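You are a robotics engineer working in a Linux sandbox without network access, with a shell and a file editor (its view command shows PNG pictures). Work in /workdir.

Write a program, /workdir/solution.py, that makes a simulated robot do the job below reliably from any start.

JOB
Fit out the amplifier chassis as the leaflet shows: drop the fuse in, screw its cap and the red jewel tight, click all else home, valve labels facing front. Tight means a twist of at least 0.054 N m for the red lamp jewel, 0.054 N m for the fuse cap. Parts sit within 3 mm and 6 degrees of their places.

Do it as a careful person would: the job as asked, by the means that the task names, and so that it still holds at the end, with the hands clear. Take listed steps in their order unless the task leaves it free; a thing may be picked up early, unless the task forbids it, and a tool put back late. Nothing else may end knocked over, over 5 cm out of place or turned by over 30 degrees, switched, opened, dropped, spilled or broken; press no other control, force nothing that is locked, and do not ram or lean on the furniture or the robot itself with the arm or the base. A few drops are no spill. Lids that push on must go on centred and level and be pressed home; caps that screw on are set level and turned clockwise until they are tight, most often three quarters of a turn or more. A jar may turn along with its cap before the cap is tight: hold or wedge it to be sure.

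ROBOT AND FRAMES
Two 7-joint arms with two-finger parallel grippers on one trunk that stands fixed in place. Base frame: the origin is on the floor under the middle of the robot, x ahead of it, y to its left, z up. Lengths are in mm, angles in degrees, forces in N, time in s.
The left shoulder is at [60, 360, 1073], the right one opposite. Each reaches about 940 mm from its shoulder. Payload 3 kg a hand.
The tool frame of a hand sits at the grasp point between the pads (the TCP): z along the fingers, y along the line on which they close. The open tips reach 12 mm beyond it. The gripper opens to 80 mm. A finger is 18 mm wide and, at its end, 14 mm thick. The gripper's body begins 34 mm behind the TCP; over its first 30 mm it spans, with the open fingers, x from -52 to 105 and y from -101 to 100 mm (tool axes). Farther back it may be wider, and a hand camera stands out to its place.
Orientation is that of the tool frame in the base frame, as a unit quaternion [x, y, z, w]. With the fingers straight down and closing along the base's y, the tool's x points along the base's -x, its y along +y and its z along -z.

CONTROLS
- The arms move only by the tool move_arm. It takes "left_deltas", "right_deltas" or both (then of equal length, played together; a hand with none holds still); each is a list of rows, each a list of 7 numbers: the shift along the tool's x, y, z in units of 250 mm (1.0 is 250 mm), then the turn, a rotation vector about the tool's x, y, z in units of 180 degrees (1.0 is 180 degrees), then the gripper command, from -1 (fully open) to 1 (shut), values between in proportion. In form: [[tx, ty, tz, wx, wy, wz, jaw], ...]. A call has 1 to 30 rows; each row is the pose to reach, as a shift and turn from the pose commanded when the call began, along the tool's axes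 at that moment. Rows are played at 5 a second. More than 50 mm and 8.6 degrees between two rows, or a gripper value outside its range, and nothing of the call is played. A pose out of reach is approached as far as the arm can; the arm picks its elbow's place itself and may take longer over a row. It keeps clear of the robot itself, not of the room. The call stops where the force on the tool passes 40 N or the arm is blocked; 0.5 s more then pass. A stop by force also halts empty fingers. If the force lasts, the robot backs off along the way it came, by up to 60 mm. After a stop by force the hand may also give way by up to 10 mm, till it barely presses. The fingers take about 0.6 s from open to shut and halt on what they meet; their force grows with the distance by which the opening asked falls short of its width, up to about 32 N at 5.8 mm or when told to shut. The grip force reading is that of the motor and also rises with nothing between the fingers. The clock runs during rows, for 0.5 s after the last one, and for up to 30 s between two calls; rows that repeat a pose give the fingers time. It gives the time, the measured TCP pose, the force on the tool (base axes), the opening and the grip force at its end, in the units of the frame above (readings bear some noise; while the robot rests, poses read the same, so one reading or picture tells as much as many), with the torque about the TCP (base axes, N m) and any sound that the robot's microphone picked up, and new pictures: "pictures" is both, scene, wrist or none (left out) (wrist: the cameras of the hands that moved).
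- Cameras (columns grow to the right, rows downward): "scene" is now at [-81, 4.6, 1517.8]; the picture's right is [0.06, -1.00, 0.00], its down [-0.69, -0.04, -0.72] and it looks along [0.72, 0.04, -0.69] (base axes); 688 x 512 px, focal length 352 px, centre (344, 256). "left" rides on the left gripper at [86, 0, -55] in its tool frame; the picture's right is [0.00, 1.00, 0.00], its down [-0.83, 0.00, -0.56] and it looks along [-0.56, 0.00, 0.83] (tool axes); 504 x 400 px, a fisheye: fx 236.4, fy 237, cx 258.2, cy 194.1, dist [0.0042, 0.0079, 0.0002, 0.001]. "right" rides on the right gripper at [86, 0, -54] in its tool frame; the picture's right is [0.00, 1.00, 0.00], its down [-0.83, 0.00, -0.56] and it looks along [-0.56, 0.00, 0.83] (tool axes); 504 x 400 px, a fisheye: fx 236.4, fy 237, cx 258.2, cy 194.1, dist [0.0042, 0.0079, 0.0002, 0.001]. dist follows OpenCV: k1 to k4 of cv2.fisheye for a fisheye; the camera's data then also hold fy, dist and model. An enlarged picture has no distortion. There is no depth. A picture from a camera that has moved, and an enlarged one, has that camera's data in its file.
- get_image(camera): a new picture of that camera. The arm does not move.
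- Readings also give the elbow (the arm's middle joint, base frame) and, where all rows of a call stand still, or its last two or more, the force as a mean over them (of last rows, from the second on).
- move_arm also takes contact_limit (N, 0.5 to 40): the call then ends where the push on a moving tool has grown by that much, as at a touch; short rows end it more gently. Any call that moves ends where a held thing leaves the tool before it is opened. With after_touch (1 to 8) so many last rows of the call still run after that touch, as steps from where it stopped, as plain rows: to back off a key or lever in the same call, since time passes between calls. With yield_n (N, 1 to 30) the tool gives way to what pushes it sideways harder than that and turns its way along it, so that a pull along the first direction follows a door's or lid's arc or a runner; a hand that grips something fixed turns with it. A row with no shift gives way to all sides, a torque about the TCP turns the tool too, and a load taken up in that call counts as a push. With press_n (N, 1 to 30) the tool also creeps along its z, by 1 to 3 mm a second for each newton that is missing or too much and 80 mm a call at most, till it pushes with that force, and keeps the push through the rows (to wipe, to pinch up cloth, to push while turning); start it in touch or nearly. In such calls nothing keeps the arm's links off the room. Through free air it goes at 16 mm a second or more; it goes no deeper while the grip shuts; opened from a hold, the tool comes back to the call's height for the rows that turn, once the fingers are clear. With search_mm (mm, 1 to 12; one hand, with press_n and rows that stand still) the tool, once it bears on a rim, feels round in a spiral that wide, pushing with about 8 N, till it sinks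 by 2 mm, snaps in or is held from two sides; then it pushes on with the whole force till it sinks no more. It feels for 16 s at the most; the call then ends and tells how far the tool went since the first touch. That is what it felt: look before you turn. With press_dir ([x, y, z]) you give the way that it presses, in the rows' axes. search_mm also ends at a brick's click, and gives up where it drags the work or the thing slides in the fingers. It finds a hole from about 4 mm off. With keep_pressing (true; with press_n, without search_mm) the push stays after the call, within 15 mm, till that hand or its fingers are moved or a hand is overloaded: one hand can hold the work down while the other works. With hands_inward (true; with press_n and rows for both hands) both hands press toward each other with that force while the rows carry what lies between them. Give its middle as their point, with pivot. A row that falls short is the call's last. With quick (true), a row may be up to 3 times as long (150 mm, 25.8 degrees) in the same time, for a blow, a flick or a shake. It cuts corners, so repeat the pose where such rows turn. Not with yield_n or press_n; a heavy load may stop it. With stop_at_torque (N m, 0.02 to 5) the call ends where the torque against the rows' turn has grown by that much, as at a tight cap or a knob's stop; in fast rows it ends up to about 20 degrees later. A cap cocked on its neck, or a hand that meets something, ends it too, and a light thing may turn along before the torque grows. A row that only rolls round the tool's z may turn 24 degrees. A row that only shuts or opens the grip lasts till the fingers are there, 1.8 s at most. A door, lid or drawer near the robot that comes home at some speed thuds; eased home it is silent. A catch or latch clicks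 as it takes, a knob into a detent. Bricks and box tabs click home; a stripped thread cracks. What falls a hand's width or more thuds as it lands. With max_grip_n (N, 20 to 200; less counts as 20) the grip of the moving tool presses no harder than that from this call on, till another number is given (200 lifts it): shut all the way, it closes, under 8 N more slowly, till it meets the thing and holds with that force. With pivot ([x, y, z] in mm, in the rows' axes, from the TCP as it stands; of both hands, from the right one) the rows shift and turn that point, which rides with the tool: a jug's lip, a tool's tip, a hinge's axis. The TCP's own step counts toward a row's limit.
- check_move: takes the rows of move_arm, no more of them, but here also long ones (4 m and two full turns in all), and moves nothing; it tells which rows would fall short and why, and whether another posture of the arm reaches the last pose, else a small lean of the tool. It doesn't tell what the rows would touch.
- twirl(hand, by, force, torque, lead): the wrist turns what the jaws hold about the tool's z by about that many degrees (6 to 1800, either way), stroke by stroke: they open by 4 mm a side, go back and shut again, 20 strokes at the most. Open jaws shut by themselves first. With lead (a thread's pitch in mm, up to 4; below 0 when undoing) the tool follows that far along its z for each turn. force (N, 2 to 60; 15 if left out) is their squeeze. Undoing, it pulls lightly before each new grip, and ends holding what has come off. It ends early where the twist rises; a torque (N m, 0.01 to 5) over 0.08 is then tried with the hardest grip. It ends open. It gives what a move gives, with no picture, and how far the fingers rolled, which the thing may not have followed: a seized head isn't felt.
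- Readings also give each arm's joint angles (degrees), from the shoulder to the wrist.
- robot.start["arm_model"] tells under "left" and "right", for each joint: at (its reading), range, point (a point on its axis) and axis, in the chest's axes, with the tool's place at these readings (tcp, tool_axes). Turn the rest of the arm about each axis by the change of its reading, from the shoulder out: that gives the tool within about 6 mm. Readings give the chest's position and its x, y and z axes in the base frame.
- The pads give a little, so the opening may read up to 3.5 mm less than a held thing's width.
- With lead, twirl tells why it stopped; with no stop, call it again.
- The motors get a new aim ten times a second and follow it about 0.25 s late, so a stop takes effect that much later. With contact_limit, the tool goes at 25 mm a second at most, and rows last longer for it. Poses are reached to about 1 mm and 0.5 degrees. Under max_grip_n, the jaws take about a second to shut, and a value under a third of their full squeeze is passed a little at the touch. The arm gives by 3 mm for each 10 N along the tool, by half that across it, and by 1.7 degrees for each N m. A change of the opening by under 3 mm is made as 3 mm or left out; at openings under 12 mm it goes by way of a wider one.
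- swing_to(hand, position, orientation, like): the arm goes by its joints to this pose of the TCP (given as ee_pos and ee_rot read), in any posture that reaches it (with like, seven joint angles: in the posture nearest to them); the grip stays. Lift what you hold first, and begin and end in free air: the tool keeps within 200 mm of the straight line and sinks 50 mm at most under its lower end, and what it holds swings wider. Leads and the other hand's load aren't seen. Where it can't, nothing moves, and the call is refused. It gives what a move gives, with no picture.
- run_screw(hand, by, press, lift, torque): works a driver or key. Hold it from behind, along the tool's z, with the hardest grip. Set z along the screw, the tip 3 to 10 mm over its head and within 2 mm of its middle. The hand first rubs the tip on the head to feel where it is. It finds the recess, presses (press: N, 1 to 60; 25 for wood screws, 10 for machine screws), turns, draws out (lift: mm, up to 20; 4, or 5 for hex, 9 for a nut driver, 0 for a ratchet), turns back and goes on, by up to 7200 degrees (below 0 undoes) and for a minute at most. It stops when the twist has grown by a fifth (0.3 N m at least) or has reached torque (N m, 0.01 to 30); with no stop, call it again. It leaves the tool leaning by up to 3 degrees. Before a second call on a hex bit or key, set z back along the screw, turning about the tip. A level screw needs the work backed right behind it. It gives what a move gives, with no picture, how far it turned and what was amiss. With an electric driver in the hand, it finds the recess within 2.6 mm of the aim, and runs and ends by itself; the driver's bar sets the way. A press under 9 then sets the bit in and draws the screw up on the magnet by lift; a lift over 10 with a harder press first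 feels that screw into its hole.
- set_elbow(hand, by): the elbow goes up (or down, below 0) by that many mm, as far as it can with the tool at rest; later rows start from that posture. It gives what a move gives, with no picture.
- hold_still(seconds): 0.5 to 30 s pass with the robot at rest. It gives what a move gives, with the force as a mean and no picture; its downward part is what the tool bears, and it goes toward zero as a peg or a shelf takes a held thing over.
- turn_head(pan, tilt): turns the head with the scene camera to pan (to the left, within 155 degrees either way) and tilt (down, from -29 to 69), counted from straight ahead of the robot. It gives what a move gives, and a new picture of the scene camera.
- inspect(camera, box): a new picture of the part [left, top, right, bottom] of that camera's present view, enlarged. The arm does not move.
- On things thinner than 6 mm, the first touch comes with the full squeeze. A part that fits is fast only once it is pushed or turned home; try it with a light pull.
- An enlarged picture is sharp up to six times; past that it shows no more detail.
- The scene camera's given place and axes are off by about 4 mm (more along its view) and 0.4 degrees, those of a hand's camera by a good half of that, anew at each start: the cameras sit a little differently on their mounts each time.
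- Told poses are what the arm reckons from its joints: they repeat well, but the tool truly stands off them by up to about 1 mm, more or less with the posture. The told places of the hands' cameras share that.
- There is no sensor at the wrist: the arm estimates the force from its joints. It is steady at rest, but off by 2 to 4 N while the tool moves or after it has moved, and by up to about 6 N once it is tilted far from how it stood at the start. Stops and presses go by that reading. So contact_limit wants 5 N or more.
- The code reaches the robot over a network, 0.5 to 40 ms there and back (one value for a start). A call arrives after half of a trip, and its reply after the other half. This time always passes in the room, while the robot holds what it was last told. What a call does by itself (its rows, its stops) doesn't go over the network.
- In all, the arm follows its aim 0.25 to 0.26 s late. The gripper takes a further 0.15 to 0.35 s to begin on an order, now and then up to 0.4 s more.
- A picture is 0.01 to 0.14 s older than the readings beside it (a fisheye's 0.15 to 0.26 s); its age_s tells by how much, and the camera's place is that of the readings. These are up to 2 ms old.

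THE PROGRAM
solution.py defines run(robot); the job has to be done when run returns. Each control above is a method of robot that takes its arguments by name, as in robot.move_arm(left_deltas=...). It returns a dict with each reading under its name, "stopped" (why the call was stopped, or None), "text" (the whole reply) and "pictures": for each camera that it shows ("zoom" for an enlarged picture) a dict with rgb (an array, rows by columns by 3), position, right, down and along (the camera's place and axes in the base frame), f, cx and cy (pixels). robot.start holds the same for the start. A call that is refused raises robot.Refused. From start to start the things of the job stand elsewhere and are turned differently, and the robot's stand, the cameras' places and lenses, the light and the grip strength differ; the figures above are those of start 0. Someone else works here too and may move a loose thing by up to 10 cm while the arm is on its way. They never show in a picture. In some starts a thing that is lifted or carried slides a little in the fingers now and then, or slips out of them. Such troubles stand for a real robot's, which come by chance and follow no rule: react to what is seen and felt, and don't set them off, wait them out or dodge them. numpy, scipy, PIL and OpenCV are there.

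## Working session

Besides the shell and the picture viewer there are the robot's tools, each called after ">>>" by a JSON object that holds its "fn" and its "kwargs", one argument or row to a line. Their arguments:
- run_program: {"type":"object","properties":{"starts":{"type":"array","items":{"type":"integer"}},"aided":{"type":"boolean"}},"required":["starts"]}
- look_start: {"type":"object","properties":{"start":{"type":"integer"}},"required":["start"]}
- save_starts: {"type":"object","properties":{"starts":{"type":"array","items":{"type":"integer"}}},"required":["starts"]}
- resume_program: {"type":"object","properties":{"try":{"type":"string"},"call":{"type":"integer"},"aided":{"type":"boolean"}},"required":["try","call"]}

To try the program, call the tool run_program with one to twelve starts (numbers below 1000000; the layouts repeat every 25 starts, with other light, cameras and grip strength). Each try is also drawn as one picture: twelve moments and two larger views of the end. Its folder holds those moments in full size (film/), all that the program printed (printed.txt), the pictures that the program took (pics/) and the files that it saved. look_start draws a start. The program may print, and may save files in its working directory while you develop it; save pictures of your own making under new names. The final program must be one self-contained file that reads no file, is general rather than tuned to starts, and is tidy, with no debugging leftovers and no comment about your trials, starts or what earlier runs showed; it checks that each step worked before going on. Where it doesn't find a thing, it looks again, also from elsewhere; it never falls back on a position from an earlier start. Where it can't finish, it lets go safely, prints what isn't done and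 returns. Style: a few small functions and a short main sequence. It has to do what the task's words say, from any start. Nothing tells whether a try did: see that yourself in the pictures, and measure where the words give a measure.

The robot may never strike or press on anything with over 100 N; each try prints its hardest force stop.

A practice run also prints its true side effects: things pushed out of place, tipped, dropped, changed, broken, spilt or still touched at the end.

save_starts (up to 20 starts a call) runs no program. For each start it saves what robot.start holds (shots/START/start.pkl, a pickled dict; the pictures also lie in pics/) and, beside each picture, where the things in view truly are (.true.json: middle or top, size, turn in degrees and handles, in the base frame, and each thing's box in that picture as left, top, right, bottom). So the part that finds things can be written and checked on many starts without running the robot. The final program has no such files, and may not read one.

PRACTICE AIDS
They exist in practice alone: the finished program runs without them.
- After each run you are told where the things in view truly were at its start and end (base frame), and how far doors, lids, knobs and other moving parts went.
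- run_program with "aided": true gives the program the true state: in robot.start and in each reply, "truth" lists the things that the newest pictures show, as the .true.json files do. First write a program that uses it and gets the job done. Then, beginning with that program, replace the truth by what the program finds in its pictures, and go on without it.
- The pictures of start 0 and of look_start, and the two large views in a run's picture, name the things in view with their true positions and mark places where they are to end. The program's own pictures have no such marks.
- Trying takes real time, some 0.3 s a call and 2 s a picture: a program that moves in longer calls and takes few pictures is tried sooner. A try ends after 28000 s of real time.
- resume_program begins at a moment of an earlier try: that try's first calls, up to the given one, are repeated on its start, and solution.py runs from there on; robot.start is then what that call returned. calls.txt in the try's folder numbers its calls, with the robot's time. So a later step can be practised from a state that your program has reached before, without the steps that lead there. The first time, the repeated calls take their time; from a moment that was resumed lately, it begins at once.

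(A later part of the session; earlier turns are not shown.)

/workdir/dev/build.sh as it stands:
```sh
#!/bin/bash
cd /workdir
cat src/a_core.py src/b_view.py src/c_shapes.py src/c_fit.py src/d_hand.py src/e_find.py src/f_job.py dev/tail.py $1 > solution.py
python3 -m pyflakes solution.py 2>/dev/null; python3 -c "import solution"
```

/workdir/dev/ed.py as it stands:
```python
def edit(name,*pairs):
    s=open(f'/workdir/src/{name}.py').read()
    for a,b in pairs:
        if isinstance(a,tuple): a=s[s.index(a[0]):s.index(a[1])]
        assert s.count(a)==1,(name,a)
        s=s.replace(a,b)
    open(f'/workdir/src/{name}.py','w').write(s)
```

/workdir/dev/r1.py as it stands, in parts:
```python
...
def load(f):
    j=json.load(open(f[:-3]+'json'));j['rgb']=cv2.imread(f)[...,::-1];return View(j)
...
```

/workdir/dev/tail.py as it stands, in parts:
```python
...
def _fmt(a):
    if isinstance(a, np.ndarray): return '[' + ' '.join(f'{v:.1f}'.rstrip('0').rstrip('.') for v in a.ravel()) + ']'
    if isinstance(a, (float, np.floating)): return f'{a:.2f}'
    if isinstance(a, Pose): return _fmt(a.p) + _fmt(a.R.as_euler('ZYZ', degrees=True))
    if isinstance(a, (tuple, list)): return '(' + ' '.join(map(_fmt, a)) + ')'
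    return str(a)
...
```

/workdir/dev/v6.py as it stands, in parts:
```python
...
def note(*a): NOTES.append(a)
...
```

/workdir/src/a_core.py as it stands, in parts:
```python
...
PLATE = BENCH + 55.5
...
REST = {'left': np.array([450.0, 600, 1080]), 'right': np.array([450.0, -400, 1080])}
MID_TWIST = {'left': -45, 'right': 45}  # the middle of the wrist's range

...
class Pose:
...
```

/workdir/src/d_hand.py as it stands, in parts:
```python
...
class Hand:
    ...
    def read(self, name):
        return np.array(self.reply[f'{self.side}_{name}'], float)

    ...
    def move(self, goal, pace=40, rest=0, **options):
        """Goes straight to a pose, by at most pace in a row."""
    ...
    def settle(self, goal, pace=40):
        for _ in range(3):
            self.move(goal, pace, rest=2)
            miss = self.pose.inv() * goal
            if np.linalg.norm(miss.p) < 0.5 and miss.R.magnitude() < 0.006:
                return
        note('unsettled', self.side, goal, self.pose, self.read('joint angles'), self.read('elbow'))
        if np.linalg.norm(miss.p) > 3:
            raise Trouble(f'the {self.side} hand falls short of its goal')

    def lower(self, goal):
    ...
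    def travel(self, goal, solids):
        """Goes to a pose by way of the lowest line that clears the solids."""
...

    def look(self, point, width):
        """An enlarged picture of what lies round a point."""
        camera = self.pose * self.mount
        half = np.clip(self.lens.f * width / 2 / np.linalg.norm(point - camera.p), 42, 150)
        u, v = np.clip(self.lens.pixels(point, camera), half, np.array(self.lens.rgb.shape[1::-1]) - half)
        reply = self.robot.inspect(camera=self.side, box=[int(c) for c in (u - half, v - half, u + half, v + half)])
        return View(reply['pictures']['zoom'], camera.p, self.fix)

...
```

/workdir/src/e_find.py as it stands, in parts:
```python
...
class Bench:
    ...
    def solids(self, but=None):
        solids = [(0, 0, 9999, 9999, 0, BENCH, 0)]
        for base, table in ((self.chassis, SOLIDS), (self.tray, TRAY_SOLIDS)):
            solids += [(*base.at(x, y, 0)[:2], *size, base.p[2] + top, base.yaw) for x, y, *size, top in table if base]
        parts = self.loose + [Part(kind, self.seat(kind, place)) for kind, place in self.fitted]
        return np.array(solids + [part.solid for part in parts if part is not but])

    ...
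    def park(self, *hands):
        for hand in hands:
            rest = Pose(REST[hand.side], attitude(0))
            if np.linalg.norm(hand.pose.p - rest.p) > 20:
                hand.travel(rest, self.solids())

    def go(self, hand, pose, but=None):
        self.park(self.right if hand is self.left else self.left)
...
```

```bash
cd /workdir; cat > dev/w5.py <<'E'
import pickle,glob,numpy as np,sys
np.set_printoptions(precision=0,suppress=True,linewidth=200)
for run in sorted(g for a in sys.argv[1:] for g in glob.glob(f'runs/{a}_start*')):
    L=pickle.load(open(run+'/log.pkl','rb'));out=[]
    for side in('left','right'):
        J=np.array([r[side+'_joint angles'] for n,_,_,r in L if side+'_joint angles' in r]);E=np.array([r[side+'_elbow'] for n,_,_,r in L if side+'_elbow' in r])
        out.append(f'{side} j1 {J[:,0].min():.0f}..{J[:,0].max():.0f} j2 {J[:,1].min():.0f}..{J[:,1].max():.0f} j3 {J[:,2].min():.0f}..{J[:,2].max():.0f} j5 {J[:,4].min():.0f}..{J[:,4].max():.0f} elbow {E[:,2].min():.0f}')
    print(run[5:],*out,sep=' | ')
E
python3 dev/w5.py 037 040 043; python3 - <<'E'
import pickle,numpy as np
np.set_printoptions(precision=0,suppress=True,linewidth=200)
L=pickle.load(open('/workdir/runs/043_start117/log.pkl','rb'));last=None
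for n,name,k,r in L:
    if 'right_ee_pos' in r:
        p=np.array(r['right_ee_pos'])
        if last is None or np.linalg.norm(p-last)>120: print(n,p,np.array(r['right_joint angles']),np.array(r['right_elbow']));last=p
E
```

```text
037_start1 | left j1 -30..42 j2 -19..72 j3 -32..18 j5 -46..11 elbow 1093 | right j1 -23..37 j2 -29..68 j3 -7..36 j5 -28..9 elbow 1118
037_start10 | left j1 -29..43 j2 -26..73 j3 -33..17 j5 -45..12 elbow 1086 | right j1 -21..38 j2 -29..62 j3 -9..35 j5 -27..8 elbow 1147
037_start11 | left j1 -37..45 j2 -18..70 j3 -31..24 j5 -55..8 elbow 1103 | right j1 -22..35 j2 -29..67 j3 -8..35 j5 -26..8 elbow 1123
037_start13 | left j1 -40..46 j2 -25..70 j3 -33..27 j5 -53..7 elbow 1106 | right j1 -20..38 j2 -29..63 j3 -10..33 j5 -26..8 elbow 1145
037_start2 | left j1 -39..51 j2 -26..70 j3 -42..26 j5 -51..15 elbow 1104 | right j1 -23..47 j2 -31..67 j3 -26..36 j5 -28..14 elbow 1125
037_start4 | left j1 -44..41 j2 -19..75 j3 -30..30 j5 -56..8 elbow 1077 | right j1 -27..52 j2 -33..65 j3 -32..39 j5 -32..21 elbow 1139
037_start7 | left j1 -39..43 j2 -20..70 j3 -32..25 j5 -58..7 elbow 1105 | right j1 -17..47 j2 -29..68 j3 -14..30 j5 -25..7 elbow 1116
037_start8 | left j1 -36..47 j2 -21..72 j3 -32..27 j5 -56..7 elbow 1090 | right j1 -22..36 j2 -29..63 j3 -8..35 j5 -27..8 elbow 1144
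040_start12 | left j1 -44..43 j2 -26..74 j3 -32..30 j5 -60..8 elbow 1086 | right j1 -28..39 j2 -30..67 j3 -14..35 j5 -30..71 elbow 1125
040_start14 | left j1 -53..47 j2 -19..75 j3 -31..36 j5 -64..7 elbow 1077 | right j1 -19..46 j2 -34..70 j3 -34..31 j5 -25..21 elbow 1105
040_start15 | left j1 -37..42 j2 -19..73 j3 -32..23 j5 -54..8 elbow 1086 | right j1 -22..48 j2 -29..68 j3 -18..36 j5 -27..9 elbow 1115
040_start19 | left j1 -31..43 j2 -22..73 j3 -32..20 j5 -47..10 elbow 1086 | right j1 -22..38 j2 -29..62 j3 -9..36 j5 -27..9 elbow 1149
040_start20 | left j1 -45..35 j2 -19..74 j3 -28..29 j5 -58..4 elbow 1082 | right j1 -19..59 j2 -38..76 j3 -46..31 j5 -26..31 elbow 1083
040_start21 | left j1 -47..40 j2 -19..72 j3 -28..30 j5 -61..5 elbow 1094 | right j1 -23..60 j2 -38..71 j3 -43..36 j5 -29..25 elbow 1106
040_start22 | left j1 -44..42 j2 -19..73 j3 -30..29 j5 -59..7 elbow 1086 | right j1 -19..43 j2 -29..66 j3 -16..32 j5 -26..8 elbow 1124
040_start23 | left j1 -41..31 j2 -21..73 j3 -31..27 j5 -55..6 elbow 1088 | right j1 -25..51 j2 -31..72 j3 -26..38 j5 -30..10 elbow 1096
040_start3 | left j1 -38..48 j2 -24..70 j3 -40..25 j5 -53..14 elbow 1105 | right j1 -17..40 j2 -31..59 j3 -26..30 j5 -24..15 elbow 1166
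040_start31 | left j1 -50..43 j2 -19..72 j3 -31..35 j5 -65..7 elbow 1093 | right j1 -40..50 j2 -33..82 j3 -30..46 j5 -40..62 elbow 1040
040_start37 | left j1 -44..43 j2 -21..69 j3 -32..29 j5 -57..8 elbow 1108 | right j1 -30..38 j2 -31..67 j3 -13..37 j5 -31..69 elbow 1127
040_start9 | left j1 -41..43 j2 -19..72 j3 -31..28 j5 -53..7 elbow 1093 | right j1 -24..46 j2 -30..63 j3 -21..37 j5 -31..11 elbow 1144
043_start117 | left j1 -39..32 j2 -18..73 j3 -27..27 j5 -56..4 elbow 1091 | right j1 -22..84 j2 -48..78 j3 -69..35 j5 -38..43 elbow 1074
2 [ 624. -159. 1113.] [ 15.   7.   5. 103.  -1.  70.  20.] [ 175. -322. 1376.]
9 [ 492. -340. 1088.] [  6. -21.  -4. 138.  -1.  62.   4.] [  26. -369. 1398.]
154 [ 513. -185. 1036.] [ 11.  -8.  10. 133.   1.  55.  30.] [  92. -339. 1397.]
155 [575.  30. 995.] [ 23.  22.  16. 102.  -7.  58.  61.] [ 226. -265. 1338.]
156 [617. 172. 965.] [ 36.  50.  14.  59. -11.  72.  74.] [ 287. -173. 1215.]
164 [ 554.  -43. 1009.] [ -0.  12.  35. 115.  -9.  55. -32.] [ 194. -314. 1367.]
165 [ 492. -257. 1052.] [-10. -18.  23. 140.   8.  57. -22.] [  41. -324. 1397.]
166 [ 451. -399. 1081.] [-22. -29.  15. 145.   8.  63. -13.] [  -8. -310. 1388.]
189 [ 608. -312.  942.] [-19.  11.  24. 126.  -7.  44.  10.] [ 199. -371. 1368.]
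190 [ 741. -238.  828.] [ -5.  44.  18.  92. -17.  46.  20.] [ 339. -361. 1243.]
201 [671. -32. 872.] [ 10.  41.  22.  92. -19.  51.  40.] [ 316. -285. 1261.]
213 [ 775. -204.  837.] [ -2.  47.  17.  88. -22.  40.  25.] [ 346. -345. 1231.]
226 [661.   3. 887.] [ 16.  38.  19.  96. -23.  43.  46.] [ 298. -266. 1276.]
285 [ 727. -179.  824.] [14. 43.  2. 93. -2. 44. 16.] [ 327. -293. 1248.]
298 [664.  48. 870.] [31. 45.  4. 81. -4. 54. 36.] [ 299. -210. 1237.]
355 [ 729. -106.  862.] [ -2.  40.  24. 104.  -6.  18. -29.] [ 324. -338. 1264.]
368 [680. 126. 866.] [39. 48. -1. 86. -9. 23. 20.] [ 285. -178. 1225.]
378 [658. 239. 821.] [51. 67. -8. 55. -9. 37. 39.] [ 273. -117. 1119.]
384 [721.  26. 896.] [35. 43. -6. 85. -3. 38. 27.] [ 290. -206. 1247.]
385 [ 776. -152.  896.] [21. 42. -5. 84.  2. 46. 16.] [ 318. -271. 1252.]
391 [ 773. -151.  767.] [20. 55. -5. 82.  2. 35. 16.] [ 350. -260. 1186.]
398 [704.   0. 860.] [34. 44. -5. 86. -1. 43. 32.] [ 297. -210. 1241.]
407 [ 593. -170.  953.] [ 27.  10.  -7. 126.  -1.  40.  21.] [ 185. -308. 1370.]
408 [ 487. -341. 1048.] [ 17. -20. -14. 144.  -6.  56.   7.] [  32. -390. 1397.]
524 [ 610. -275.  984.] [ 28.   4. -20. 131.  17.  35. -32.] [ 160. -340. 1383.]
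525 [ 769. -150.  890.] [ 19.  39.  -5.  95.  43.  33. -73.] [ 310. -282. 1268.]
538 [752. 104. 933.] [ 52.  51. -23.  77.  31.  24. -14.] [ 267. -149. 1211.]
548 [718. 208. 844.] [ 60.  74. -34.  53.  23.  32.  24.] [ 260. -103. 1096.]
554 [780. -20. 910.] [ 46.  54. -30.  70.  26.  50.   8.] [ 296. -175. 1202.]
555 [ 823. -173.  907.] [ 29.  61. -30.  54.  28.  72.   4.] [ 351. -244. 1166.]
568 [703.   1. 932.] [ 52.  47. -32.  76.  25.  64.  17.] [ 266. -169. 1239.]
579 [ 586. -185.  981.] [ 62.  10. -45. 124.  10.  49.  12.] [ 164. -287. 1374.]
580 [ 469. -369. 1068.] [ 47. -34. -44. 143. -25.  65.  20.] [  15. -492. 1369.]
616 [ 638. -319.  968.] [ 54.  20. -53. 118.  20.  52. -10.] [ 203. -274. 1354.]
617 [ 825. -238.  857.] [ 29.  62. -35.  61.  33.  65.  -4.] [ 355. -250. 1159.]
626 [720. -33. 870.] [ 52.  54. -36.  77.  33.  60.  11.] [ 279. -158. 1207.]
637 [ 586. -184.  981.] [ 72.  13. -55. 123.  14.  50.   9.] [ 160. -271. 1371.]
638 [ 469. -369. 1066.] [ 54. -38. -50. 143. -30.  67.  24.] [  21. -519. 1356.]
673 [ 627. -293.  992.] [ 75.  12. -69. 129.  16.  35.  -4.] [ 159. -287. 1376.]
674 [ 803. -185.  904.] [ 48.  49. -40.  92.  42.  27.  -9.] [ 287. -188. 1233.]
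679 [ 887. -132.  832.] [ 38.  73. -36.  60.  39.  27.   2.] [ 343. -200. 1104.]
686 [760.  65. 932.] [ 67.  60. -48.  77.  33.  33.  22.] [ 234. -107. 1185.]
698 [718. 131. 840.] [ 70.  70. -46.  72.  33.  29.  31.] [ 224.  -83. 1128.]
703 [822. -75. 909.] [ 50.  57. -40.  77.  35.  32.   6.] [ 291. -163. 1193.]
704 [ 890. -211.  908.] [ 32.  62. -36.  63.  37.  41.  -4.] [ 348. -234. 1163.]
717 [772. -30. 932.] [ 60.  52. -43.  84.  33.  36.  11.] [ 253. -143. 1223.]
724 [712.  61. 860.] [ 67.  58. -42.  84.  33.  32.  21.] [ 227. -104. 1189.]
734 [ 607. -122.  971.] [ 84.  20. -60. 125.  19.  33.  12.] [ 148. -222. 1356.]
735 [ 501. -307. 1044.] [ 69. -35. -58. 142. -36.  59.  35.] [  73. -522. 1357.]
```

```bash
cd /workdir; python3 - <<'E'
exec(open('dev/ed.py').read())
edit('d_hand',("""        note('unsettled', self.side, goal, self.pose, self.read('joint angles'), self.read('elbow'))
        if np.linalg.norm(miss.p) > 3:
""","""        if np.linalg.norm(miss.p) > 3:
            note('unsettled', self.side, goal, self.pose, self.read('joint angles'), self.read('elbow'))
"""),
("""    def look(self, point, width):
""","""    def unwind(self):
        \"\"\"Brings the elbow of the resting arm back up, since it wanders with every move.\"\"\"
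        if abs(self.read('joint angles')[2]) > 10:
            with suppress(self.robot.Refused):
                self.reply = self.robot.swing_to(hand=self.side, position=list(REST[self.side]),
                                                 orientation=[0, 1, 0, 0], like=POSTURE[self.side])
            note('unwound', self.side, self.read('joint angles'), self.pose)

    def look(self, point, width):
"""))
edit('a_core',("""MID_TWIST =""","""POSTURE = {'left': [-32, -16, 0, 135, 0, 61, -32], 'right': [-6, -28, 0, 145, 0, 63, -6]}  # joint angles at rest
MID_TWIST ="""))
edit('e_find',("""                hand.travel(rest, self.solids())
""","""                hand.travel(rest, self.solids())
                hand.unwind()
"""))
E
cat > dev/w6.py <<'E'

def dev_run(robot):
    bench = Bench(robot); hand = bench.right; hand.opening = 0
    bench.chassis = Pose([732, 171, PLATE])
    print(hand.read('joint angles'))
    try: bench.park(hand)
    except Trouble as t: print(t)
    print(_fmt(hand.pose), hand.read('joint angles'), hand.read('elbow'), hand.reply['text'][-600:])
    h = bench.left
    h.reply = robot.swing_to(hand='left', position=list(REST['left']), orientation=[0, 1, 0, 0], like=POSTURE['left'])
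    print(_fmt(h.pose), h.read('joint angles'))
E
dev/build.sh dev/w6.py
```

```text
(no output)
```

>>> {"fn": "resume_program", "kwargs": {
  "try": "042_start117",
  "call": 678,
  "aided": true
}}

```text
start 117: the program ran to its end; ended at 1129 s after 9 calls; force stops 0; side effects: kit chassis was pushed out of place; kit capacitor is still touched; picture: runs/045_start117/film.png
truly, at the start (base frame, mm): small valve middle [741.0, 579.0, 776.0], turned -94.0 degrees; small valve middle [736.0, 517.0, 776.0], turned -94.0 degrees; small valve middle [731.0, 455.0, 776.0], turned -94.0 degrees; black based valve middle [826.0, 572.0, 802.0], turned -94.0 degrees; black based valve middle [821.0, 511.0, 802.0], turned -94.0 degrees; rectifier valve middle [816.0, 449.0, 808.0], turned -94.0 degrees; screening can middle [819.0, -108.0, 776.0], turned -89.0 degrees; screening can middle [820.0, -172.0, 776.0], turned -89.0 degrees; screening can middle [821.0, -236.0, 776.0], turned -89.0 degrees; blue smoothing capacitor middle [887.0, -132.0, 777.0], turned -89.0 degrees; blue smoothing capacitor middle [888.0, -212.0, 777.0], turned -89.0 degrees; amplifier knob middle [726.0, -105.0, 754.0], turned -89.0 degrees; amplifier knob middle [772.0, -151.0, 754.0], turned -89.0 degrees; red lamp jewel middle [724.0, -177.0, 758.0], turned -89.0 degrees; fuse cap middle [772.0, -203.0, 758.0], turned -89.0 degrees; chassis parts tray middle [812.0, -172.0, 749.0], turned -89.0 degrees
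truly, at the end (base frame, mm): black based valve middle [826.0, 573.0, 802.0], turned -95.0 degrees; black based valve middle [821.0, 511.0, 802.0], turned -95.0 degrees; rectifier valve middle [816.0, 449.0, 808.0], turned -95.0 degrees; screening can middle [720.0, 209.0, 827.0], turned -138.0 degrees; screening can middle [720.0, 274.0, 827.0], turned -90.0 degrees; screening can middle [720.0, 339.0, 827.0], turned -90.0 degrees; blue smoothing capacitor middle [443.0, -400.0, 1068.0], turned -89.0 degrees; blue smoothing capacitor middle [887.0, -211.0, 777.0], turned -89.0 degrees; amplifier knob middle [660.0, 239.0, 806.0], turned -122.0 degrees; amplifier knob middle [660.0, 306.0, 806.0], turned -89.0 degrees; red lamp jewel middle [656.0, 86.0, 810.0], turned -86.0 degrees; fuse cap middle [663.0, 3.0, 819.0], turned -85.0 degrees; hand microphone middle [533.0, 620.0, 774.0], turned 94.0 degrees; pick dish middle [330.0, 620.0, 765.0], turned 90.0 degrees; plectrum middle [328.0, 604.0, 760.0], turned -52.0 degrees; plectrum middle [324.0, 635.0, 760.0], turned -52.0 degrees
[ 163.7  -90.4  -88.2   73.5 -118.8   74.8   61.2]
[450.3 -400.4 1080.1][-134.9 179.8 -135.1] [-6.000e+00 -2.770e+01  1.000e-01  1.452e+02  0.000e+00  6.260e+01
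 -6.000e+00] [ -14.1 -351.9 1391.1] que: [0.2, 0.28, 0.1]
left_opening: 43.5
left_grip_force: 0.1
left_joint angles: [-26.9, -15.7, -4.5, 134.4, -1.4, 61.2, -30.7]
left_elbow: [50.9, 363.3, 1399.0]
right_ee_pos: [450.3, -400.4, 1080.1]
right_ee_rot: [-0.002, 1.0, -0.001, -0.001]
right_wrist_force: [-1.4, 0.4, -0.4]
right_wrist_torque: [-0.14, -0.05, 0.21]
right_opening: 35.0
right_grip_force: 30.1
right_joint angles: [-6.0, -27.7, 0.1, 145.2, 0.0, 62.6, -6.0]
right_elbow: [-14.1, -351.9, 1391.1]
chest position: [-0.1, -0.1, 1073.1]
chest axes: [[1.0, 0.0, 0.0], [0.0, 1.0, 0.0001], [0.0, -0.0001, 1.0]]
head pan, tilt: [9.9, 38.1]
[450.6 599.8 1080.8][-0.1 179.9 0.1] [-3.180e+01 -1.580e+01  2.000e-01  1.345e+02  1.000e-01  6.120e+01
 -3.180e+01]
```

```bash
cd /workdir; dev/build.sh; python3 dev/final.py >/dev/null; cp solution.py old/final_v2.py; dev/build.sh
```

```text
(no output)
```

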